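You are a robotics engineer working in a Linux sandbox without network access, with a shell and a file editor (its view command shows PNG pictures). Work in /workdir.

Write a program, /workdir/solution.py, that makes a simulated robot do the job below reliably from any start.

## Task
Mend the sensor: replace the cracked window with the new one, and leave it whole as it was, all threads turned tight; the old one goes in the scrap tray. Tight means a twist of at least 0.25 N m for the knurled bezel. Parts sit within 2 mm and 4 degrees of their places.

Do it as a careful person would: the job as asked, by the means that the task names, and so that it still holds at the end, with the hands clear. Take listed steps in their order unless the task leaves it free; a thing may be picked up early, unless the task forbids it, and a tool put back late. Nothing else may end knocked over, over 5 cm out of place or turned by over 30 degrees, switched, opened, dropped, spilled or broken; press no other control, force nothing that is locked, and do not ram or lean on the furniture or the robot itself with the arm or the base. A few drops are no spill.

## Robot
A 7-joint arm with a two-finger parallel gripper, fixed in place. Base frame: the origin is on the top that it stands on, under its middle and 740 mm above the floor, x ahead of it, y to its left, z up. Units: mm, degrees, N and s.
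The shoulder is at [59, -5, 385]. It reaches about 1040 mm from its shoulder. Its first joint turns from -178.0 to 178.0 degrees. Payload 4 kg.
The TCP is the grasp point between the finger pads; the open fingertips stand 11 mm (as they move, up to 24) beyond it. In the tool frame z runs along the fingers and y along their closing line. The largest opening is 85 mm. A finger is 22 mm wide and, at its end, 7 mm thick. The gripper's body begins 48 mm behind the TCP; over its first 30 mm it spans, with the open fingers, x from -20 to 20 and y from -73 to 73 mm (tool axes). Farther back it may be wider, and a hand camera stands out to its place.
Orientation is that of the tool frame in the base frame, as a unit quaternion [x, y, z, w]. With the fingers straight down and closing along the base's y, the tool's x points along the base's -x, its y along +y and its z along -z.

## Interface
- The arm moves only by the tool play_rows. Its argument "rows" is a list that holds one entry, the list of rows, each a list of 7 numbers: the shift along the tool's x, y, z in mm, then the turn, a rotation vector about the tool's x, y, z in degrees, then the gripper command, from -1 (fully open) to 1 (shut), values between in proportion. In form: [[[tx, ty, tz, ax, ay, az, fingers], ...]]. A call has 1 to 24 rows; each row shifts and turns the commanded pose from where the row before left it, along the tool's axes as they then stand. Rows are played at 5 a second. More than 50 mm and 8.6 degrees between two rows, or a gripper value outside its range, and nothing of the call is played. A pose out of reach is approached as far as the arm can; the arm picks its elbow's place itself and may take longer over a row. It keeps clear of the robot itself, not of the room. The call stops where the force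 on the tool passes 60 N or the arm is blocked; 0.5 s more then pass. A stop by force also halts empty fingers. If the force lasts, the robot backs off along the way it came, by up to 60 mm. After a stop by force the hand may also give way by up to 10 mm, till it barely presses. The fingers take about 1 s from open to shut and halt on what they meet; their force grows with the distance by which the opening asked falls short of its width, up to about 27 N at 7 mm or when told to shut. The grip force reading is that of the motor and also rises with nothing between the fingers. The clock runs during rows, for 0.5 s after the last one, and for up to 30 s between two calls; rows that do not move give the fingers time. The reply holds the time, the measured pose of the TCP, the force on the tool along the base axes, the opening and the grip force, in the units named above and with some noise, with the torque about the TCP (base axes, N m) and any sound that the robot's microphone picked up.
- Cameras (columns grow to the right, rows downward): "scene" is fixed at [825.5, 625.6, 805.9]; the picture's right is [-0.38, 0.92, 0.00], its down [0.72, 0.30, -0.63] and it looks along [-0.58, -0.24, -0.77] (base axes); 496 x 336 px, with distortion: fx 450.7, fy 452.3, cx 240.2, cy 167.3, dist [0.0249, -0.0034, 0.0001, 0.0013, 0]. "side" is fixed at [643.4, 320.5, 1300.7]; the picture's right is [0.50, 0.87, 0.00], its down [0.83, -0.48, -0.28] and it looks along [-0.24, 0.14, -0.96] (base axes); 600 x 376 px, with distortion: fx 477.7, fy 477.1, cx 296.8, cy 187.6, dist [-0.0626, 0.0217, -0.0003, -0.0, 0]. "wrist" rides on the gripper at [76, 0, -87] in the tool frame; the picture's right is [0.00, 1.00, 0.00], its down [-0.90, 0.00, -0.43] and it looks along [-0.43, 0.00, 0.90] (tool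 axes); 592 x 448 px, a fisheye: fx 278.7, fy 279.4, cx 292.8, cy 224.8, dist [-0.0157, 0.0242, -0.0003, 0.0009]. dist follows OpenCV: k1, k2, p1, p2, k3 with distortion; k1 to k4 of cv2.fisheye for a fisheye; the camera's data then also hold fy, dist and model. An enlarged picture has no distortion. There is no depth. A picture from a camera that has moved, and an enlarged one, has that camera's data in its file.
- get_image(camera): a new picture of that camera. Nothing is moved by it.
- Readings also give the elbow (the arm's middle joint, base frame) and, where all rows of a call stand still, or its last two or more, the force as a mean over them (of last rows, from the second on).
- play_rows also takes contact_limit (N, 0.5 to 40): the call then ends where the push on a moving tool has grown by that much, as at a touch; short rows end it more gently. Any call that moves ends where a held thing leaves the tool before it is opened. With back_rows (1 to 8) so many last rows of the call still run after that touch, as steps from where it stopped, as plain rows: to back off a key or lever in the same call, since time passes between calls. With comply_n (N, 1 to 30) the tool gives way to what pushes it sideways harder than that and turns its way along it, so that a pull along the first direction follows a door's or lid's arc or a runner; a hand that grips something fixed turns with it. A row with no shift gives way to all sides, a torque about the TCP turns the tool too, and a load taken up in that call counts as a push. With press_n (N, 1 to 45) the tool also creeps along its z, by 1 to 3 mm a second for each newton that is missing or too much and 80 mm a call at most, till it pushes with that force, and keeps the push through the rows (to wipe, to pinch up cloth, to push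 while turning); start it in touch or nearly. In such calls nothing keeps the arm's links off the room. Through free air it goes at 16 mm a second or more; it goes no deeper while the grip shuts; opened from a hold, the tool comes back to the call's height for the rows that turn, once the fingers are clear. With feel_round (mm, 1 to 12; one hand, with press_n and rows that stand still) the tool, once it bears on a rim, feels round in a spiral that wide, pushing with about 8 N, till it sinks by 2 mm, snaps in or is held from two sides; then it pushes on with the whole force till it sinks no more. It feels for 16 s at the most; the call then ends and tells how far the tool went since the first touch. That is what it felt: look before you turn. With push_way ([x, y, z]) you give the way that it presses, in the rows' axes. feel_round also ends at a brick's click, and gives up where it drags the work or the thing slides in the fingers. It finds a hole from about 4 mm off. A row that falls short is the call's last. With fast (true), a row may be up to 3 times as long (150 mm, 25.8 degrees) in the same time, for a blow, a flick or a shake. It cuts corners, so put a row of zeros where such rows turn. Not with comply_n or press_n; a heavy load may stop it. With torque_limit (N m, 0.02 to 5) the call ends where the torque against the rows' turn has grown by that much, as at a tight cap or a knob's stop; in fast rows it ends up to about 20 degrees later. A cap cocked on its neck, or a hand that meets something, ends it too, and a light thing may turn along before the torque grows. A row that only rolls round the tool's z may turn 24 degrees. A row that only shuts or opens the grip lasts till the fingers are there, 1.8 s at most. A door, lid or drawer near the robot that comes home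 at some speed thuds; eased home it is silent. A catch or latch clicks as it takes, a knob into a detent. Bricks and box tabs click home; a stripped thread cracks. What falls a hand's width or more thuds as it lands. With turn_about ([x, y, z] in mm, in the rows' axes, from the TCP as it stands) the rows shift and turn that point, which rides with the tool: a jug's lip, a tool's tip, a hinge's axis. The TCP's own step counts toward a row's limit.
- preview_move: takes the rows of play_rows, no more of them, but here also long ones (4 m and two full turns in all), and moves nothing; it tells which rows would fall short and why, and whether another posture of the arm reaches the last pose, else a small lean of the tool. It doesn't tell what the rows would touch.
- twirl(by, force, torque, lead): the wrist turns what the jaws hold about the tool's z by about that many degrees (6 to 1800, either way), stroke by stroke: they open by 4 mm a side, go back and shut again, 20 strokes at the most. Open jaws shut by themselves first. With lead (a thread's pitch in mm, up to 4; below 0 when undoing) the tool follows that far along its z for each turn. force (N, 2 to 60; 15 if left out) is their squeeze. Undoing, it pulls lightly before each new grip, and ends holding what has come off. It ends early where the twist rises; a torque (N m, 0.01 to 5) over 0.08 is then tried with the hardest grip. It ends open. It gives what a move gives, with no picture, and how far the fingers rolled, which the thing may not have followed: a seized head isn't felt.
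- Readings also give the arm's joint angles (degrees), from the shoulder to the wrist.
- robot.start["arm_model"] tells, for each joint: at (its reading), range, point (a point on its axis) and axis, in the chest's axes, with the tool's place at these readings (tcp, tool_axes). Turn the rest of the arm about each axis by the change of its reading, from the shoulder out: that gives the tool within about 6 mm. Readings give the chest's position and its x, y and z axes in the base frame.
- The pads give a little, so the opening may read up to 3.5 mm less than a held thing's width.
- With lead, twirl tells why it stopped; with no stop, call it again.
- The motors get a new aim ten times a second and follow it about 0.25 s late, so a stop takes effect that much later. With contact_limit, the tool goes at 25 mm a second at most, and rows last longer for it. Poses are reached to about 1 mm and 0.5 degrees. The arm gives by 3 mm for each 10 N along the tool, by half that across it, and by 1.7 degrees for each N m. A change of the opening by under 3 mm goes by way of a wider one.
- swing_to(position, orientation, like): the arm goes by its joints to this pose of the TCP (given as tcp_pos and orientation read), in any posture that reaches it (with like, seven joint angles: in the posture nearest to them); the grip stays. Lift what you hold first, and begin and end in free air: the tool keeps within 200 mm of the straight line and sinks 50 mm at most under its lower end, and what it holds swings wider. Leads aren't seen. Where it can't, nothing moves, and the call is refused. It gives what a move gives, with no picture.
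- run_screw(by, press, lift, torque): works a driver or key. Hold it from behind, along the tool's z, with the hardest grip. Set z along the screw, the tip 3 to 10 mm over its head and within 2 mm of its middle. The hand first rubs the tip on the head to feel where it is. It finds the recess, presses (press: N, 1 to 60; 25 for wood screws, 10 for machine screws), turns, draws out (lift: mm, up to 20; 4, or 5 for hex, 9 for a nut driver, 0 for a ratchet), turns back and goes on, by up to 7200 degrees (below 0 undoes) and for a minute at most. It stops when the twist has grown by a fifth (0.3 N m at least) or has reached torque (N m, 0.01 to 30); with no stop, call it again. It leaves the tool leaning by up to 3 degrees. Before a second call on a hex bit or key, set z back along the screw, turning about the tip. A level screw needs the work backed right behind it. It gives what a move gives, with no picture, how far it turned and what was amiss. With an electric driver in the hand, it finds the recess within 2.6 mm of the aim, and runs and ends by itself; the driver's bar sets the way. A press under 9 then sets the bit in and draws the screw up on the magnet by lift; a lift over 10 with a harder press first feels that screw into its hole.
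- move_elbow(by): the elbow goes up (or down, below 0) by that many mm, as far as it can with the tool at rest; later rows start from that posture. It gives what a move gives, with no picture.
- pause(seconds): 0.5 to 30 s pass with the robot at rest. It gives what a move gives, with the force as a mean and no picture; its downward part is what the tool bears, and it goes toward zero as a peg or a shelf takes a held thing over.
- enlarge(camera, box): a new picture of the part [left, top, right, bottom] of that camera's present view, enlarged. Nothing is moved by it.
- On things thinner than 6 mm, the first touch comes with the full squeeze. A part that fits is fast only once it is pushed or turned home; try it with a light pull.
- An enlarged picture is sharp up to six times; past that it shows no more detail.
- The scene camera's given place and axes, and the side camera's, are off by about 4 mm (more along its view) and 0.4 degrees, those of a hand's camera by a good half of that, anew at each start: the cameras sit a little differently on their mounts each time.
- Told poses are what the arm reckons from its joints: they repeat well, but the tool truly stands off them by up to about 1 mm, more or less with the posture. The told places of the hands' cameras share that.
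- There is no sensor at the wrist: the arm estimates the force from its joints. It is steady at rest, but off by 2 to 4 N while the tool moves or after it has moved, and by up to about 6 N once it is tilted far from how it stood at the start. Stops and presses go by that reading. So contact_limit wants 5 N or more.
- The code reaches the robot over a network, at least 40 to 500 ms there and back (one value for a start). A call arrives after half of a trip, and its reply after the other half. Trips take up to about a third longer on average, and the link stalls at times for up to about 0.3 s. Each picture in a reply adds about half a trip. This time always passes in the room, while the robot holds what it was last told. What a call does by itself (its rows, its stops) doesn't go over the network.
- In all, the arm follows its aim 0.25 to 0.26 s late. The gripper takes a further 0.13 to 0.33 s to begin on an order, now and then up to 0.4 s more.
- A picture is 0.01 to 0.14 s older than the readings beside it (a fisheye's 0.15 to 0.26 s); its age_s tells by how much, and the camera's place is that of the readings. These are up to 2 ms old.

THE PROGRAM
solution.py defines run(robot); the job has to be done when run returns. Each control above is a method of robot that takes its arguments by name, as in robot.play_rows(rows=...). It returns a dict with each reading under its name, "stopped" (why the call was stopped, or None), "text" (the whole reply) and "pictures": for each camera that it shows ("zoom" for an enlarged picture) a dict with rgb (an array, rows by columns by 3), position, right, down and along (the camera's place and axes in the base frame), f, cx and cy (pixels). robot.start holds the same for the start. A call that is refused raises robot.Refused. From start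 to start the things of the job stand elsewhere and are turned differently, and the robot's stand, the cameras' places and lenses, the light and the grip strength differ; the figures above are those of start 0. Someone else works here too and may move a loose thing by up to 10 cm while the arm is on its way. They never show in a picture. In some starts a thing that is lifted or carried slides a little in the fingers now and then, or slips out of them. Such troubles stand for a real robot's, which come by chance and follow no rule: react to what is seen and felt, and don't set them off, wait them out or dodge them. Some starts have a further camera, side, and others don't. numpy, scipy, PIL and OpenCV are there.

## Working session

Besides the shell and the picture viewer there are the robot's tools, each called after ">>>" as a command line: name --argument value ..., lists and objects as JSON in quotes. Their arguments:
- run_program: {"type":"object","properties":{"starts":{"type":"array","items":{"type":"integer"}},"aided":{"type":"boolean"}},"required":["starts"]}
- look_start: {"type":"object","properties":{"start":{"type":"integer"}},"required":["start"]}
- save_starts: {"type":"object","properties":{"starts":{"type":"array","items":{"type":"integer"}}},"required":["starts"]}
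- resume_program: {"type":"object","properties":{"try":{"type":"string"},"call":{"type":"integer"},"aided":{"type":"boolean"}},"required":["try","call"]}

Start 0 reads:
t: 0.0
tcp_pos: [420.9, 132.2, 349.3]
orientation: [0.0, 1.0, 0.0, 0.0]
ft_force: [0.0, 0.0, 0.0]
torque: [0.0, 0.0, 0.0]
grip_width: 85.3
gripper_force: 0.1
joint angles: [-15.6, 19.9, -47.4, 100.4, 15.9, 66.6, 143.6]
elbow: [192.1, -45.0, 782.0]
chest position: [-0.1, -0.0, 384.9]
chest axes: [[1.0, 0.0004, 0.0], [-0.0004, 1.0, 0.0], [0.0, 0.0, 1.0]]
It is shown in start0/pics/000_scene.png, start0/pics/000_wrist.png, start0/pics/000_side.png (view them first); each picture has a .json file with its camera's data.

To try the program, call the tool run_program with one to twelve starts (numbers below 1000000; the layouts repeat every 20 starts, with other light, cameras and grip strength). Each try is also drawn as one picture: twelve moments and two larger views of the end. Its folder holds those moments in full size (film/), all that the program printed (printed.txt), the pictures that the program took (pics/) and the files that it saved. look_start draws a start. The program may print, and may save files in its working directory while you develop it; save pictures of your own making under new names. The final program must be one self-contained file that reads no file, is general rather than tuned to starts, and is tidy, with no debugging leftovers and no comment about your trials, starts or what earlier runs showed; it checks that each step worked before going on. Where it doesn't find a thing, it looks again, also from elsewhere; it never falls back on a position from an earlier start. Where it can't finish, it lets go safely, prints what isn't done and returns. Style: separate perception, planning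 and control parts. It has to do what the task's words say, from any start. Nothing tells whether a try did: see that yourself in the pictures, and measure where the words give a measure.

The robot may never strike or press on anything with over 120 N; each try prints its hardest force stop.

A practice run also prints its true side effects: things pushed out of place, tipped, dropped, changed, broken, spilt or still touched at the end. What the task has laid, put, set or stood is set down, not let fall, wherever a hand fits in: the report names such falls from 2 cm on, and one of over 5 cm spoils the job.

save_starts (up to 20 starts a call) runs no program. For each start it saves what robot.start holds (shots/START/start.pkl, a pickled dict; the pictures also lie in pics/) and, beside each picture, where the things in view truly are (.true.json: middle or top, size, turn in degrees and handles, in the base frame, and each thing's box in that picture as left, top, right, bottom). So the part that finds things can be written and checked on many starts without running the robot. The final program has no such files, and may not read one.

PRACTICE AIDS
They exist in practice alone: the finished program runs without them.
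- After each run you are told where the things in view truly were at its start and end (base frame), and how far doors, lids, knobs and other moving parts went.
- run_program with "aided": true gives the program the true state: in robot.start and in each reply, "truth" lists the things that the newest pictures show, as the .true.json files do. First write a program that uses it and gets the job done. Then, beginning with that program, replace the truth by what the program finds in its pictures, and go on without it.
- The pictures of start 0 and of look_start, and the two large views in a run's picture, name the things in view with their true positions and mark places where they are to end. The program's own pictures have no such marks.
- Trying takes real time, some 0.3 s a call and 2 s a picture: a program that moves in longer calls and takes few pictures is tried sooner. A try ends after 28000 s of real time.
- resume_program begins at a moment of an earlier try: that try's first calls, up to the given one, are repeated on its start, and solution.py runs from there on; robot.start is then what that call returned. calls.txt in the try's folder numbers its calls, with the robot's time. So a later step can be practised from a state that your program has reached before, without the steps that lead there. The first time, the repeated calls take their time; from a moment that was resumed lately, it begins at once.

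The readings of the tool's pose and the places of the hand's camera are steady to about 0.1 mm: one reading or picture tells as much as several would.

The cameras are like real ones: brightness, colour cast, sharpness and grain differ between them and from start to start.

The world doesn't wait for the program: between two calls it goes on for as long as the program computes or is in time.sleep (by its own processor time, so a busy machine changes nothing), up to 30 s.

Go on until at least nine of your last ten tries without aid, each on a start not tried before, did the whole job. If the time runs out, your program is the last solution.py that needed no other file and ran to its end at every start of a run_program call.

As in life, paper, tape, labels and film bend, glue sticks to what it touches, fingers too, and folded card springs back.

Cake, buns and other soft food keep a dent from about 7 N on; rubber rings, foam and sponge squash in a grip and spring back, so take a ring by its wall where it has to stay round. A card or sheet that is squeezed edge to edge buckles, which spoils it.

```bash
cd /workdir; ls -laR . | head -50; for f in start0/pics/*.json; do echo $f; cat $f; echo; done; nproc; free -g; python3 -c "import cv2, scipy, numpy; print(cv2.__version__, scipy.__version__, numpy.__version__)"
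```

```text
.:
total 16
drwxr-xr-x  4 agent agent 4096 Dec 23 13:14 .
drwxr-xr-x 22 root  root  4096 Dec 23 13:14 ..
drwxr-xr-x  2 agent agent 4096 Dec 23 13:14 pics
drwxr-xr-x  3 agent agent 4096 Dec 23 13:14 start0

./pics:
total 8
drwxr-xr-x 2 agent agent 4096 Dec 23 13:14 .
drwxr-xr-x 4 agent agent 4096 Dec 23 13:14 ..

./start0:
total 12
drwxr-xr-x 3 agent agent 4096 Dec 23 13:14 .
drwxr-xr-x 4 agent agent 4096 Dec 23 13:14 ..
drwxr-xr-x 2 agent agent 4096 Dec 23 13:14 pics

./start0/pics:
total 868
drwxr-xr-x 2 agent agent   4096 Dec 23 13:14 .
drwxr-xr-x 3 agent agent   4096 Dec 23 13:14 ..
-rw-r--r-- 1 agent agent    272 Jan  1  1970 000_scene.json
-rw-r--r-- 1 agent agent 210946 Jan  1  1970 000_scene.png
-rw-r--r-- 1 agent agent    272 Jan  1  1970 000_side.json
-rw-r--r-- 1 agent agent 301261 Jan  1  1970 000_side.png
-rw-r--r-- 1 agent agent    269 Jan  1  1970 000_wrist.json
-rw-r--r-- 1 agent agent 348343 Jan  1  1970 000_wrist.png
start0/pics/000_scene.json
{"position": [825.5, 625.6, 805.9], "right": [-0.3827, 0.9239, 0.0], "down": [0.7156, 0.2964, -0.6325], "along": [-0.5843, -0.242, -0.7746], "f": 450.7, "cx": 240.2, "cy": 167.3, "fy": 452.3, "dist": [0.0249, -0.0034, 0.0001, 0.0013, 0], "model": "radial", "age_s": 0.049}
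start0/pics/000_side.json
{"position": [643.4, 320.5, 1300.7], "right": [0.4957, 0.8685, 0.0], "down": [0.8343, -0.4761, -0.2779], "along": [-0.2414, 0.1377, -0.9606], "f": 477.7, "cx": 296.8, "cy": 187.6, "fy": 477.1, "dist": [-0.0626, 0.0217, -0.0003, -0.0, 0], "model": "radial", "age_s": 0.026}
start0/pics/000_wrist.json
{"position": [345.8, 133.1, 436.6], "right": [-0.0007, 1.0, 0.0012], "down": [0.9026, 0.0001, 0.4304], "along": [0.4304, 0.0013, -0.9026], "f": 278.7, "cx": 292.8, "cy": 224.8, "fy": 279.4, "dist": [-0.0157, 0.0242, -0.0003, 0.0009], "model": "fisheye", "age_s": 0.197}
2
               total        used        free      shared  buff/cache   available
Mem:               3           0           3           0           0           3
Swap:              0           0           0
4.12.0 1.16.1 2.3.5
```

View /workdir/start0/pics/000_scene.png

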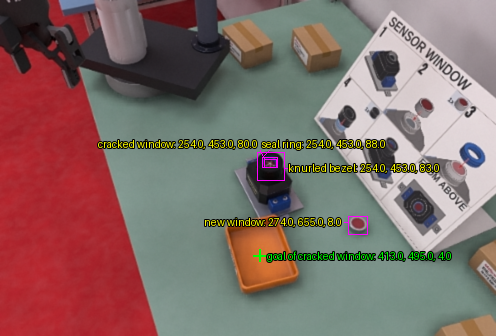

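View /workdir/start0/pics/000_wrist.png

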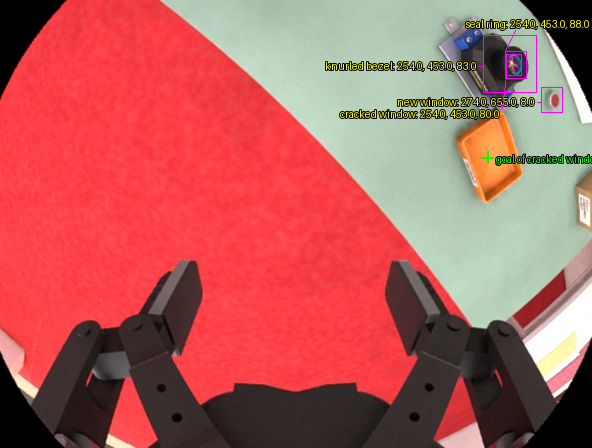

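View /workdir/start0/pics/000_side.png

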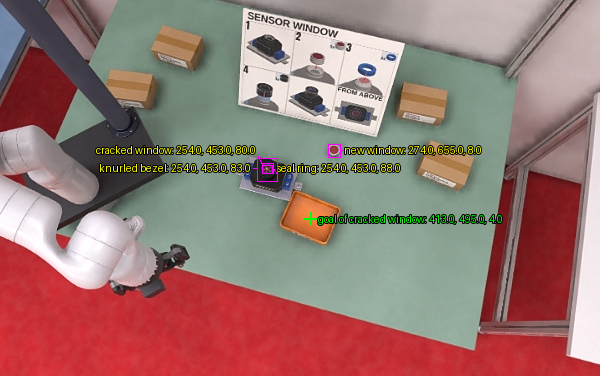

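>>> save_starts --starts '[0,1,2,3,4,5,6,7,8,9,10,11,12,13,14,15,16,17,18,19]'

```text
shots/0: start.pkl, pics/000_scene.true.json, pics/000_wrist.true.json, pics/000_side.true.json
shots/1: start.pkl, pics/000_scene.true.json, pics/000_wrist.true.json, pics/000_side.true.json
shots/2: start.pkl, pics/000_scene.true.json, pics/000_wrist.true.json, pics/000_side.true.json
shots/3: start.pkl, pics/000_scene.true.json, pics/000_wrist.true.json, pics/000_side.true.json
shots/4: start.pkl, pics/000_scene.true.json, pics/000_wrist.true.json, pics/000_side.true.json
shots/5: start.pkl, pics/000_scene.true.json, pics/000_wrist.true.json, pics/000_side.true.json
shots/6: start.pkl, pics/000_scene.true.json, pics/000_wrist.true.json, pics/000_side.true.json
shots/7: start.pkl, pics/000_scene.true.json, pics/000_wrist.true.json, pics/000_side.true.json
shots/8: start.pkl, pics/000_scene.true.json, pics/000_wrist.true.json, pics/000_side.true.json
shots/9: start.pkl, pics/000_scene.true.json, pics/000_wrist.true.json, pics/000_side.true.json
shots/10: start.pkl, pics/000_scene.true.json, pics/000_wrist.true.json, pics/000_side.true.json
shots/11: start.pkl, pics/000_scene.true.json, pics/000_wrist.true.json, pics/000_side.true.json
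shots/12: start.pkl, pics/000_scene.true.json, pics/000_wrist.true.json, pics/000_side.true.json
shots/13: start.pkl, pics/000_scene.true.json, pics/000_wrist.true.json, pics/000_side.true.json
shots/14: start.pkl, pics/000_scene.true.json, pics/000_wrist.true.json, pics/000_side.true.json
shots/15: start.pkl, pics/000_scene.true.json, pics/000_wrist.true.json, pics/000_side.true.json
shots/16: start.pkl, pics/000_scene.true.json, pics/000_wrist.true.json, pics/000_side.true.json
shots/17: start.pkl, pics/000_scene.true.json, pics/000_wrist.true.json, pics/000_side.true.json
shots/18: start.pkl, pics/000_scene.true.json, pics/000_wrist.true.json, pics/000_side.true.json
shots/19: start.pkl, pics/000_scene.true.json, pics/000_wrist.true.json, pics/000_side.true.json
```

```bash
cd /workdir; ls -R shots | head -30; for f in shots/0/pics/*.true.json; do echo $f; cat $f; echo; done
```

```text
shots:
0
1
10
11
12
13
14
15
16
17
18
19
2
3
4
5
6
7
8
9

shots/0:
pics
start.pkl

shots/0/pics:
000_scene.json
000_scene.png
000_scene.true.json
shots/0/pics/000_scene.true.json
{"time_s": 0.0, "things": [{"name": "new window", "centre": [274.0, 655.0, 8.0], "size": [34.0, 34.0, 16.0], "yaw": -69.0, "tilt": 0, "foot_top_z": [0.0, 16.0], "box": [348, 216, 367, 234]}, {"name": "seal ring", "centre": [254.0, 453.0, 88.0], "size": [42.0, 42.0, 12.0], "yaw": 45.0, "tilt": 0, "foot_top_z": [82.0, 94.0], "box": [262, 157, 277, 167]}, {"name": "knurled bezel", "centre": [254.0, 453.0, 83.0], "size": [54.0, 54.0, 29.0], "yaw": 45.0, "tilt": 0, "foot_top_z": [69.0, 98.0], "box": [257, 152, 284, 180]}, {"name": "cracked window", "centre": [254.0, 453.0, 80.0], "size": [34.0, 34.0, 16.0], "yaw": 45.0, "tilt": 0, "foot_top_z": [72.0, 88.0], "box": [264, 159, 276, 167]}, {"name": "scrap tray inside",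 "top": [413.0, 495.0, 4.0], "size": [128.0, 98.0], "yaw": 37.0}]}
shots/0/pics/000_side.true.json
{"time_s": 0.0, "things": [{"name": "new window", "centre": [274.0, 655.0, 8.0], "size": [34.0, 34.0, 16.0], "yaw": -69.0, "tilt": 0, "foot_top_z": [0.0, 16.0], "box": [328, 144, 340, 157]}, {"name": "seal ring", "centre": [254.0, 453.0, 88.0], "size": [42.0, 42.0, 12.0], "yaw": 45.0, "tilt": 0, "foot_top_z": [82.0, 94.0], "box": [262, 163, 273, 173]}, {"name": "knurled bezel", "centre": [254.0, 453.0, 83.0], "size": [54.0, 54.0, 29.0], "yaw": 45.0, "tilt": 0, "foot_top_z": [69.0, 98.0], "box": [257, 158, 277, 181]}, {"name": "cracked window", "centre": [254.0, 453.0, 80.0], "size": [34.0, 34.0, 16.0], "yaw": 45.0, "tilt": 0, "foot_top_z": [72.0, 88.0], "box": [262, 165, 272, 173]}, {"name": "scrap tray inside", "top": [413.0, 495.0, 4.0], "size": [128.0, 98.0], "yaw": 37.0}]}
shots/0/pics/000_wrist.true.json
{"time_s": 0.0, "things": [{"name": "new window", "centre": [274.0, 655.0, 8.0], "size": [34.0, 34.0, 16.0], "yaw": -69.0, "tilt": 0, "foot_top_z": [0.0, 16.0], "box": [541, 87, 562, 112]}, {"name": "seal ring", "centre": [254.0, 453.0, 88.0], "size": [42.0, 42.0, 12.0], "yaw": 45.0, "tilt": 0, "foot_top_z": [82.0, 94.0], "box": [505, 51, 526, 78]}, {"name": "knurled bezel", "centre": [254.0, 453.0, 83.0], "size": [54.0, 54.0, 29.0], "yaw": 45.0, "tilt": 0, "foot_top_z": [69.0, 98.0], "box": [483, 35, 536, 92]}, {"name": "cracked window", "centre": [254.0, 453.0, 80.0], "size": [34.0, 34.0, 16.0], "yaw": 45.0, "tilt": 0, "foot_top_z": [72.0, 88.0], "box": [506, 54, 521, 75]}, {"name": "scrap tray inside", "top": [413.0, 495.0, 4.0], "size": [128.0, 98.0], "yaw": 37.0}]}
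```

```bash
cd /workdir; mkdir -p dev; cat > dev/summ.py <<'E'
import json,pickle,glob,sys
import numpy as np
for s in range(20):
    d=pickle.load(open(f'shots/{s}/start.pkl','rb'))
    th={}
    for f in glob.glob(f'shots/{s}/pics/*.true.json'):
        for t in json.load(open(f))['things']:
            th.setdefault(t['name'],[t,[]])[1].append(f.split('_')[-1][:2])
    print(s,d['tcp_pos'],d['orientation'],list(d['pictures']), d['pictures']['scene']['position'], d['pictures']['scene']['rgb'].shape, d['pictures']['wrist']['rgb'].shape)
    for n,(t,c) in th.items():
        print('   ',n,t.get('centre',t.get('top')),t['size'],t['yaw'],t.get('foot_top_z'),c)
d=pickle.load(open(f'shots/0/start.pkl','rb'))
for k,v in d.items():
    if k!='pictures': print(k,v)
print({k:v for k,v in d['pictures']['wrist'].items() if k!='rgb'})
E
python3 dev/summ.py
```

```text
0 [420.9, 132.2, 349.3] [0.0, 1.0, 0.0, 0.0] ['scene', 'wrist', 'side'] [825.5 625.6 805.9] (336, 496, 3) (448, 592, 3)
    new window [274.0, 655.0, 8.0] [34.0, 34.0, 16.0] -69.0 [0.0, 16.0] ['wr', 'si', 'sc']
    seal ring [254.0, 453.0, 88.0] [42.0, 42.0, 12.0] 45.0 [82.0, 94.0] ['wr', 'si', 'sc']
    knurled bezel [254.0, 453.0, 83.0] [54.0, 54.0, 29.0] 45.0 [69.0, 98.0] ['wr', 'si', 'sc']
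    cracked window [254.0, 453.0, 80.0] [34.0, 34.0, 16.0] 45.0 [72.0, 88.0] ['wr', 'si', 'sc']
    scrap tray inside [413.0, 495.0, 4.0] [128.0, 98.0] 37.0 None ['wr', 'si', 'sc']
1 [543.0, -17.9, 320.9] [0.0, 1.0, 0.001, 0.0] ['scene', 'wrist', 'side'] [ 867.1 -362.2  828.4] (336, 496, 3) (448, 592, 3)
    new window [446.0, 279.0, 8.0] [34.0, 34.0, 16.0] -138.0 [0.0, 16.0] ['wr', 'si', 'sc']
    seal ring [550.0, 190.0, 88.0] [42.0, 42.0, 12.0] 0.0 [82.0, 94.0] ['wr', 'si', 'sc']
    knurled bezel [550.0, 190.0, 83.0] [54.0, 54.0, 29.0] 0.0 [69.0, 98.0] ['wr', 'si', 'sc']
    cracked window [550.0, 190.0, 80.0] [34.0, 34.0, 16.0] 0.0 [72.0, 88.0] ['wr', 'si', 'sc']
    scrap tray inside [763.0, 105.0, 4.0] [128.0, 98.0] -24.0 None ['wr', 'si', 'sc']
    scrap tray [763.0, 105.0, 14.0] [140.0, 110.0, 28.0] -24.0 [0.0, 28.0] ['wr', 'si', 'sc']
2 [555.8, 80.0, 283.3] [0.0, 1.0, 0.0, 0.001] ['scene', 'wrist', 'side'] [ 207.1 -426.4  625.9] (336, 496, 3) (448, 592, 3)
    new window [353.0, 199.0, 8.0] [34.0, 34.0, 16.0] 13.0 [0.0, 16.0] ['wr', 'si', 'sc']
    seal ring [500.0, 140.0, 88.0] [42.0, 42.0, 12.0] 0.0 [82.0, 94.0] ['wr', 'si', 'sc']
    knurled bezel [500.0, 140.0, 83.0] [54.0, 54.0, 29.0] 0.0 [69.0, 98.0] ['wr', 'si', 'sc']
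    cracked window [500.0, 140.0, 80.0] [34.0, 34.0, 16.0] 0.0 [72.0, 88.0] ['wr', 'si', 'sc']
    scrap tray inside [743.0, 155.0, 4.0] [128.0, 98.0] 4.0 None ['wr', 'si', 'sc']
    scrap tray [743.0, 155.0, 14.0] [140.0, 110.0, 28.0] 4.0 [0.0, 28.0] ['wr', 'si', 'sc']
    service leaflet [499.0, 378.0, 133.0] [420.0, 193.0, 265.0] 12.0 [0.0, 265.0] ['wr', 'si', 'sc']
3 [367.9, 276.1, 360.4] [0.001, 1.0, 0.0, 0.0] ['scene', 'wrist', 'side'] [-301.7  142.9  832.9] (336, 496, 3) (448, 592, 3)
    new window [172.0, 760.0, 8.0] [34.0, 34.0, 16.0] 39.0 [0.0, 16.0] ['wr', 'si', 'sc']
    seal ring [190.0, 550.0, 88.0] [42.0, 42.0, 12.0] -90.0 [82.0, 94.0] ['wr', 'si', 'sc']
    knurled bezel [190.0, 550.0, 83.0] [54.0, 54.0, 29.0] -90.0 [69.0, 98.0] ['wr', 'si', 'sc']
    cracked window [190.0, 550.0, 80.0] [34.0, 34.0, 16.0] -90.0 [72.0, 88.0] ['wr', 'si', 'sc']
    scrap tray inside [92.0, 347.0, 4.0] [128.0, 98.0] -125.0 None ['wr', 'si', 'sc']
    bezel carton [520.0, 180.0, 30.0] [130.0, 90.0, 60.0] -87.0 [0.0, 60.0] ['wr', 'si', 'sc']
    wipe carton [350.0, 80.0, 30.0] [130.0, 90.0, 60.0] -98.0 [0.0, 60.0] ['wr', 'si', 'sc']
    service leaflet [406.0, 617.0, 133.0] [420.0, 193.0, 265.0] -96.0 [0.0, 265.0] ['wr', 'si', 'sc']
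4 [517.9, 251.2, 274.5] [0.003, 1.0, 0.001, 0.001] ['scene', 'wrist', 'side'] [1075.3 -117.7  768.5] (336, 496, 3) (448, 592, 3)
    new window [377.0, 324.0, 8.0] [34.0, 34.0, 16.0] -91.0 [0.0, 16.0] ['wr', 'si', 'sc']
    seal ring [550.0, 190.0, 88.0] [42.0, 42.0, 12.0] 0.0 [82.0, 94.0] ['wr', 'si', 'sc']
    knurled bezel [550.0, 190.0, 83.0] [54.0, 54.0, 29.0] 0.0 [69.0, 98.0] ['wr', 'si', 'sc']
    cracked window [550.0, 190.0, 80.0] [34.0, 34.0, 16.0] 0.0 [72.0, 88.0] ['wr', 'si', 'sc']
    scrap tray inside [771.0, 234.0, 4.0] [128.0, 98.0] 39.0 None ['wr', 'si', 'sc']
    service leaflet [568.0, 506.0, 133.0] [420.0, 193.0, 265.0] -4.0 [0.0, 265.0] ['wr', 'si', 'sc']
    scrap tray [771.0, 234.0, 14.0] [140.0, 110.0, 28.0] 39.0 [0.0, 28.0] ['wr', 'si', 'sc']
5 [392.7, 376.0, 331.9] [0.0, 1.0, 0.0, 0.0] ['scene', 'wrist', 'side'] [-487.5  877.8  676.3] (336, 496, 3) (448, 592, 3)
    new window [127.0, 829.0, 8.0] [34.0, 34.0, 16.0] -119.0 [0.0, 16.0] ['wr', 'si', 'sc']
    seal ring [190.0, 550.0, 88.0] [42.0, 42.0, 12.0] -90.0 [82.0, 94.0] ['wr', 'si', 'sc']
    knurled bezel [190.0, 550.0, 83.0] [54.0, 54.0, 29.0] -90.0 [69.0, 98.0] ['wr', 'si', 'sc']
    cracked window [190.0, 550.0, 80.0] [34.0, 34.0, 16.0] -90.0 [72.0, 88.0] ['wr', 'si', 'sc']
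    scrap tray inside [121.0, 303.0, 4.0] [128.0, 98.0] -89.0 None ['wr', 'si', 'sc']
    service leaflet [497.0, 537.0, 133.0] [420.0, 193.0, 265.0] -73.0 [0.0, 265.0] ['wr', 'si', 'sc']
    bezel carton [520.0, 180.0, 30.0] [130.0, 90.0, 60.0] -87.0 [0.0, 60.0] ['wr', 'si', 'sc']
    wipe carton [350.0, 80.0, 30.0] [130.0, 90.0, 60.0] -98.0 [0.0, 60.0] ['wr', 'si', 'sc']
    scrap tray [121.0, 303.0, 14.0] [140.0, 110.0, 28.0] -89.0 [0.0, 28.0] ['wr', 'si', 'sc']
6 [525.3, -138.7, 301.8] [0.0, 1.0, 0.0, 0.0] ['scene', 'wrist', 'side'] [1212.  -339.  1064.6] (336, 496, 3) (448, 592, 3)
    new window [322.0, 237.0, 8.0] [34.0, 34.0, 16.0] 5.0 [0.0, 16.0] ['wr', 'si', 'sc']
    seal ring [500.0, 190.0, 88.0] [42.0, 42.0, 12.0] 0.0 [82.0, 94.0] ['wr', 'si', 'sc']
    knurled bezel [500.0, 190.0, 83.0] [54.0, 54.0, 29.0] 0.0 [69.0, 98.0] ['wr', 'si', 'sc']
    cracked window [500.0, 190.0, 80.0] [34.0, 34.0, 16.0] 0.0 [72.0, 88.0] ['wr', 'si', 'sc']
    scrap tray inside [760.0, 109.0, 4.0] [128.0, 98.0] -26.0 None ['wr', 'si', 'sc']
7 [460.5, 288.9, 366.4] [0.0, 1.0, 0.001, 0.0] ['scene', 'wrist', 'side'] [ 996.6 -284.8  683.8] (336, 496, 3) (448, 592, 3)
    new window [260.0, 246.0, 8.0] [34.0, 34.0, 16.0] -12.0 [0.0, 16.0] ['wr', 'si', 'sc']
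    seal ring [450.0, 190.0, 88.0] [42.0, 42.0, 12.0] 0.0 [82.0, 94.0] ['wr', 'si', 'sc']
    knurled bezel [450.0, 190.0, 83.0] [54.0, 54.0, 29.0] 0.0 [69.0, 98.0] ['wr', 'si', 'sc']
    cracked window [450.0, 190.0, 80.0] [34.0, 34.0, 16.0] 0.0 [72.0, 88.0] ['wr', 'si', 'sc']
    scrap tray inside [712.0, 175.0, 4.0] [128.0, 98.0] 19.0 None ['wr', 'si', 'sc']
    service leaflet [408.0, 439.0, 133.0] [420.0, 193.0, 265.0] -12.0 [0.0, 265.0] ['wr', 'si', 'sc']
8 [538.2, -76.1, 281.9] [0.0, 1.0, 0.0, 0.0] ['scene', 'wrist', 'side'] [1483.6 -278.1 1364.6] (336, 496, 3) (448, 592, 3)
    new window [194.0, 304.0, 8.0] [34.0, 34.0, 16.0] -25.0 [0.0, 16.0] ['wr', 'si', 'sc']
    seal ring [450.0, 190.0, 88.0] [42.0, 42.0, 12.0] 0.0 [82.0, 94.0] ['wr', 'si', 'sc']
    knurled bezel [450.0, 190.0, 83.0] [54.0, 54.0, 29.0] 0.0 [69.0, 98.0] ['wr', 'si', 'sc']
    cracked window [450.0, 190.0, 80.0] [34.0, 34.0, 16.0] 0.0 [72.0, 88.0] ['wr', 'si', 'sc']
    scrap tray inside [713.0, 128.0, 4.0] [128.0, 98.0] 4.0 None ['wr', 'si', 'sc']
    scrap tray [713.0, 128.0, 14.0] [140.0, 110.0, 28.0] 4.0 [0.0, 28.0] ['wr', 'si', 'sc']
9 [501.9, 49.3, 298.5] [0.001, 1.0, 0.0, 0.0] ['scene', 'wrist', 'side'] [1588.  -365.5 1286.8] (336, 496, 3) (448, 592, 3)
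    new window [454.0, 196.0, 8.0] [34.0, 34.0, 16.0] 72.0 [0.0, 16.0] ['wr', 'si', 'sc']
    seal ring [550.0, 90.0, 88.0] [42.0, 42.0, 12.0] 0.0 [82.0, 94.0] ['wr', 'si', 'sc']
    knurled bezel [550.0, 90.0, 83.0] [54.0, 54.0, 29.0] 0.0 [69.0, 98.0] ['wr', 'si', 'sc']
    cracked window [550.0, 90.0, 80.0] [34.0, 34.0, 16.0] 0.0 [72.0, 88.0] ['wr', 'si', 'sc']
    scrap tray inside [751.0, 88.0, 4.0] [128.0, 98.0] -24.0 None ['wr', 'si', 'sc']
    service leaflet [524.0, 359.0, 133.0] [420.0, 193.0, 265.0] 8.0 [0.0, 265.0] ['wr', 'si', 'sc']
    scrap tray [751.0, 88.0, 14.0] [140.0, 110.0, 28.0] -24.0 [0.0, 28.0] ['wr', 'si', 'sc']
10 [541.1, -50.7, 281.9] [0.0, 1.0, 0.0, 0.0] ['scene', 'wrist', 'side'] [ 960.2 -441.4  797.5] (336, 496, 3) (448, 592, 3)
    new window [538.0, 171.0, 8.0] [34.0, 34.0, 16.0] -169.0 [0.0, 16.0] ['wr', 'si', 'sc']
    seal ring [550.0, 90.0, 88.0] [42.0, 42.0, 12.0] 0.0 [82.0, 94.0] ['wr', 'si', 'sc']
    knurled bezel [550.0, 90.0, 83.0] [54.0, 54.0, 29.0] 0.0 [69.0, 98.0] ['wr', 'si', 'sc']
    cracked window [550.0, 90.0, 80.0] [34.0, 34.0, 16.0] 0.0 [72.0, 88.0] ['wr', 'si', 'sc']
    scrap tray inside [833.0, 52.0, 4.0] [128.0, 98.0] 4.0 None ['wr', 'si', 'sc']
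    scrap tray [833.0, 52.0, 14.0] [140.0, 110.0, 28.0] 4.0 [0.0, 28.0] ['wr', 'si', 'sc']
11 [509.7, 1.8, 297.1] [0.001, 1.0, 0.0, 0.001] ['scene', 'wrist', 'side'] [1342.5 -184.7 1056.7] (336, 496, 3) (448, 592, 3)
    new window [400.0, 181.0, 8.0] [34.0, 34.0, 16.0] -38.0 [0.0, 16.0] ['wr', 'si', 'sc']
    seal ring [550.0, 140.0, 88.0] [42.0, 42.0, 12.0] 0.0 [82.0, 94.0] ['wr', 'si', 'sc']
    knurled bezel [550.0, 140.0, 83.0] [54.0, 54.0, 29.0] 0.0 [69.0, 98.0] ['wr', 'si', 'sc']
    cracked window [550.0, 140.0, 80.0] [34.0, 34.0, 16.0] 0.0 [72.0, 88.0] ['wr', 'si', 'sc']
    scrap tray inside [788.0, 65.0, 4.0] [128.0, 98.0] -19.0 None ['wr', 'si', 'sc']
    scrap tray [788.0, 65.0, 14.0] [140.0, 110.0, 28.0] -19.0 [0.0, 28.0] ['wr', 'si', 'sc']
    service leaflet [605.0, 383.0, 133.0] [420.0, 193.0, 265.0] 16.0 [0.0, 265.0] ['wr', 'si', 'sc']
12 [536.6, -153.0, 276.6] [0.0, 1.0, 0.0, 0.001] ['scene', 'wrist', 'side'] [1100.5 -242.3  706. ] (336, 496, 3) (448, 592, 3)
    new window [578.0, 265.0, 8.0] [34.0, 34.0, 16.0] 90.0 [0.0, 16.0] ['wr', 'si', 'sc']
    seal ring [550.0, 190.0, 88.0] [42.0, 42.0, 12.0] 0.0 [82.0, 94.0] ['wr', 'si', 'sc']
    knurled bezel [550.0, 190.0, 83.0] [54.0, 54.0, 29.0] 0.0 [69.0, 98.0] ['wr', 'si', 'sc']
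    cracked window [550.0, 190.0, 80.0] [34.0, 34.0, 16.0] 0.0 [72.0, 88.0] ['wr', 'si', 'sc']
    scrap tray inside [719.0, 180.0, 4.0] [128.0, 98.0] -6.0 None ['wr', 'si', 'sc']
13 [439.1, 138.7, 369.9] [0.002, 1.0, 0.001, 0.0] ['scene', 'wrist', 'side'] [1204.5 -287.8  713.2] (336, 496, 3) (448, 592, 3)
    new window [543.0, -53.0, 8.0] [34.0, 34.0, 16.0] 115.0 [0.0, 16.0] ['wr', 'si', 'sc']
    seal ring [500.0, 90.0, 88.0] [42.0, 42.0, 12.0] 0.0 [82.0, 94.0] ['wr', 'si', 'sc']
    knurled bezel [500.0, 90.0, 83.0] [54.0, 54.0, 29.0] 0.0 [69.0, 98.0] ['wr', 'si', 'sc']
    cracked window [500.0, 90.0, 80.0] [34.0, 34.0, 16.0] 0.0 [72.0, 88.0] ['wr', 'si', 'sc']
    scrap tray inside [784.0, 115.0, 4.0] [128.0, 98.0] 9.0 None ['wr', 'si', 'sc']
    service leaflet [509.0, 395.0, 133.0] [420.0, 193.0, 265.0] 10.0 [0.0, 265.0] ['wr', 'si', 'sc']
14 [457.8, 44.4, 373.4] [0.001, 1.0, 0.0, 0.001] ['scene', 'wrist', 'side'] [1058.  -445.7 1105.7] (336, 496, 3) (448, 592, 3)
    new window [270.0, 238.0, 8.0] [34.0, 34.0, 16.0] 79.0 [0.0, 16.0] ['wr', 'si', 'sc']
    seal ring [450.0, 190.0, 88.0] [42.0, 42.0, 12.0] 0.0 [82.0, 94.0] ['wr', 'si', 'sc']
    knurled bezel [450.0, 190.0, 83.0] [54.0, 54.0, 29.0] 0.0 [69.0, 98.0] ['wr', 'si', 'sc']
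    cracked window [450.0, 190.0, 80.0] [34.0, 34.0, 16.0] 0.0 [72.0, 88.0] ['wr', 'si', 'sc']
    scrap tray inside [713.0, 106.0, 4.0] [128.0, 98.0] -26.0 None ['wr', 'si', 'sc']
15 [542.8, -18.2, 328.2] [0.0, 1.0, -0.001, 0.001] ['scene', 'wrist', 'side'] [ 944.9 -278.8  772.9] (336, 496, 3) (448, 592, 3)
    new window [450.0, 244.0, 8.0] [34.0, 34.0, 16.0] 112.0 [0.0, 16.0] ['wr', 'si', 'sc']
    seal ring [550.0, 190.0, 88.0] [42.0, 42.0, 12.0] 0.0 [82.0, 94.0] ['wr', 'si', 'sc']
    knurled bezel [550.0, 190.0, 83.0] [54.0, 54.0, 29.0] 0.0 [69.0, 98.0] ['wr', 'si', 'sc']
    cracked window [550.0, 190.0, 80.0] [34.0, 34.0, 16.0] 0.0 [72.0, 88.0] ['wr', 'si', 'sc']
    scrap tray inside [747.0, 195.0, 4.0] [128.0, 98.0] -19.0 None ['wr', 'si', 'sc']
    scrap tray [747.0, 195.0, 14.0] [140.0, 110.0, 28.0] -19.0 [0.0, 28.0] ['wr', 'si', 'sc']
16 [517.2, 179.8, 341.3] [0.001, 1.0, 0.0, 0.002] ['scene', 'wrist', 'side'] [ 214.3 -395.7  663.2] (336, 496, 3) (448, 592, 3)
    new window [355.0, 274.0, 8.0] [34.0, 34.0, 16.0] -174.0 [0.0, 16.0] ['wr', 'si', 'sc']
    seal ring [550.0, 190.0, 88.0] [42.0, 42.0, 12.0] 0.0 [82.0, 94.0] ['wr', 'si', 'sc']
    knurled bezel [550.0, 190.0, 83.0] [54.0, 54.0, 29.0] 0.0 [69.0, 98.0] ['wr', 'si', 'sc']
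    cracked window [550.0, 190.0, 80.0] [34.0, 34.0, 16.0] 0.0 [72.0, 88.0] ['wr', 'si', 'sc']
    scrap tray inside [804.0, 136.0, 4.0] [128.0, 98.0] -22.0 None ['wr', 'si', 'sc']
    service leaflet [580.0, 522.0, 133.0] [420.0, 193.0, 265.0] 13.0 [0.0, 265.0] ['wr', 'si', 'sc']
    scrap tray [804.0, 136.0, 14.0] [140.0, 110.0, 28.0] -22.0 [0.0, 28.0] ['wr', 'si', 'sc']
17 [365.5, 402.3, 292.0] [0.001, 1.0, 0.0, 0.0] ['scene', 'wrist', 'side'] [-264.9  940.1  766. ] (336, 496, 3) (448, 592, 3)
    new window [107.0, 795.0, 8.0] [34.0, 34.0, 16.0] -133.0 [0.0, 16.0] ['wr', 'si', 'sc']
    seal ring [190.0, 550.0, 88.0] [42.0, 42.0, 12.0] -90.0 [82.0, 94.0] ['wr', 'si', 'sc']
    knurled bezel [190.0, 550.0, 83.0] [54.0, 54.0, 29.0] -90.0 [69.0, 98.0] ['wr', 'si', 'sc']
    cracked window [190.0, 550.0, 80.0] [34.0, 34.0, 16.0] -90.0 [72.0, 88.0] ['wr', 'si', 'sc']
    scrap tray inside [179.0, 254.0, 4.0] [128.0, 98.0] -113.0 None ['wr', 'si', 'sc']
    service leaflet [533.0, 508.0, 133.0] [420.0, 193.0, 265.0] -76.0 [0.0, 265.0] ['wr', 'si', 'sc']
    scrap tray [179.0, 254.0, 14.0] [140.0, 110.0, 28.0] -113.0 [0.0, 28.0] ['wr', 'si', 'sc']
    bezel carton [520.0, 180.0, 30.0] [130.0, 90.0, 60.0] -87.0 [0.0, 60.0] ['wr', 'si', 'sc']
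    wipe carton [350.0, 80.0, 30.0] [130.0, 90.0, 60.0] -98.0 [0.0, 60.0] ['wr', 'si', 'sc']
18 [512.4, -183.6, 352.8] [0.0, 1.0, -0.001, 0.001] ['scene', 'wrist', 'side'] [1369.   -91.7 1036.3] (336, 496, 3) (448, 592, 3)
    new window [379.0, 21.0, 8.0] [34.0, 34.0, 16.0] 126.0 [0.0, 16.0] ['wr', 'si', 'sc']
    seal ring [500.0, 90.0, 88.0] [42.0, 42.0, 12.0] 0.0 [82.0, 94.0] ['wr', 'si', 'sc']
    knurled bezel [500.0, 90.0, 83.0] [54.0, 54.0, 29.0] 0.0 [69.0, 98.0] ['wr', 'si', 'sc']
    cracked window [500.0, 90.0, 80.0] [34.0, 34.0, 16.0] 0.0 [72.0, 88.0] ['wr', 'si', 'sc']
    scrap tray inside [786.0, 120.0, 4.0] [128.0, 98.0] -16.0 None ['wr', 'si', 'sc']
19 [359.8, 407.1, 315.4] [0.0, 1.0, 0.001, 0.0] ['scene', 'wrist', 'side'] [ -20.6 -321.8  653.5] (336, 496, 3) (448, 592, 3)
    new window [435.0, 201.0, 8.0] [34.0, 34.0, 16.0] -70.0 [0.0, 16.0] ['wr', 'si', 'sc']
    seal ring [500.0, 90.0, 88.0] [42.0, 42.0, 12.0] 0.0 [82.0, 94.0] ['wr', 'si', 'sc']
    knurled bezel [500.0, 90.0, 83.0] [54.0, 54.0, 29.0] 0.0 [69.0, 98.0] ['wr', 'si', 'sc']
    cracked window [500.0, 90.0, 80.0] [34.0, 34.0, 16.0] 0.0 [72.0, 88.0] ['wr', 'si', 'sc']
    scrap tray inside [680.0, 8.0, 4.0] [128.0, 98.0] -1.0 None ['wr', 'si', 'sc']
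    service leaflet [521.0, 398.0, 133.0] [420.0, 193.0, 265.0] 17.0 [0.0, 265.0] ['wr', 'si', 'sc']
    seal carton [120.0, 410.0, 30.0] [130.0, 90.0, 60.0] -4.0 [0.0, 60.0] ['wr', 'si', 'sc']
stopped None
text t: 0.0
tcp_pos: [420.9, 132.2, 349.3]
orientation: [0.0, 1.0, 0.0, 0.0]
ft_force: [0.0, 0.0, 0.0]
torque: [0.0, 0.0, 0.0]
grip_width: 85.3
gripper_force: 0.1
joint angles: [-15.6, 19.9, -47.4, 100.4, 15.9, 66.6, 143.6]
elbow: [192.1, -45.0, 782.0]
chest position: [-0.1, -0.0, 384.9]
chest axes: [[1.0, 0.0004, 0.0], [-0.0004, 1.0, 0.0], [0.0, 0.0, 1.0]]
t 0.0
tcp_pos [420.9, 132.2, 349.3]
orientation [0.0, 1.0, 0.0, 0.0]
ft_force [0.0, 0.0, 0.0]
torque [0.0, 0.0, 0.0]
grip_width 85.3
gripper_force 0.1
joint angles [-15.6, 19.9, -47.4, 100.4, 15.9, 66.6, 143.6]
elbow [192.1, -45.0, 782.0]
chest position [-0.1, -0.0, 384.9]
chest axes [[1.0, 0.0004, 0.0], [-0.0004, 1.0, 0.0], [0.0, 0.0, 1.0]]
arm_model {'at': [-15.65, 19.93, -47.36, 100.44, 15.87, 66.57, 143.63], 'range': [[-175.0, 175.0], [-126.0, 126.0], [-175.0, 175.0], [2.0, 145.0], [-175.0, 175.0], [-117.0, 117.0], [-175.0, 175.0]], 'point': [[60.0, 0.0, -128.3], [58.6, -5.2, 0.0], [125.9, -30.7, 197.8], [191.9, -44.7, 397.2], [342.8, 74.2, 315.9], [420.9, 132.0, 273.8], [420.9, 132.1, 106.4]], 'axis': [[0.0, 0.0, 1.0], [0.2697, 0.9629, 0.0], [-0.3283, 0.092, -0.9401], [-0.4832, 0.8388, 0.2508], [-0.7387, -0.5444, 0.3975], [-0.5933, 0.805, -0.0002], [-0.0003, 0.0, 1.0]], 'slides': [False, False, False, False, False, False, False], 'tcp': [420.9, 132.1, -35.7], 'tool_axes': [[-1.0, -0.0004, -0.0003], [-0.0004, 1.0, 0.0], [0.0003, 0.0, -1.0]]}
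{'position': array([345.8, 133.1, 436.6]), 'right': array([-7.0e-04,  1.0e+00,  1.2e-03]), 'down': array([9.026e-01, 1.000e-04, 4.304e-01]), 'along': array([ 0.4304,  0.0013, -0.9026]), 'f': 278.7, 'cx': 292.8, 'cy': 224.8, 'fy': 279.4, 'dist': array([-0.0157,  0.0242, -0.0003,  0.0009]), 'model': 'fisheye', 'age_s': 0.197}
```

```bash
cd /workdir; cat > dev/mont.py <<'E'
import pickle,cv2,numpy as np
for cam in ['scene','side','wrist']:
  for part in range(2):
    ims=[]
    for s in range(part*10,part*10+10):
        d=pickle.load(open(f'shots/{s}/start.pkl','rb'))
        im=cv2.resize(np.array(d['pictures'][cam]['rgb'])[:,:,::-1],(560,380)).copy()
        cv2.putText(im,str(s),(5,25),0,0.9,(0,255,255),2)
        ims.append(im)
    ims+= [ims[0]*0]*2
    cv2.imwrite(f'dev/m_{cam}{part}.png',np.vstack([np.hstack(ims[i*3:i*3+3]) for i in range(4)]))
E
python3 dev/mont.py
```

```text
(no output)
```

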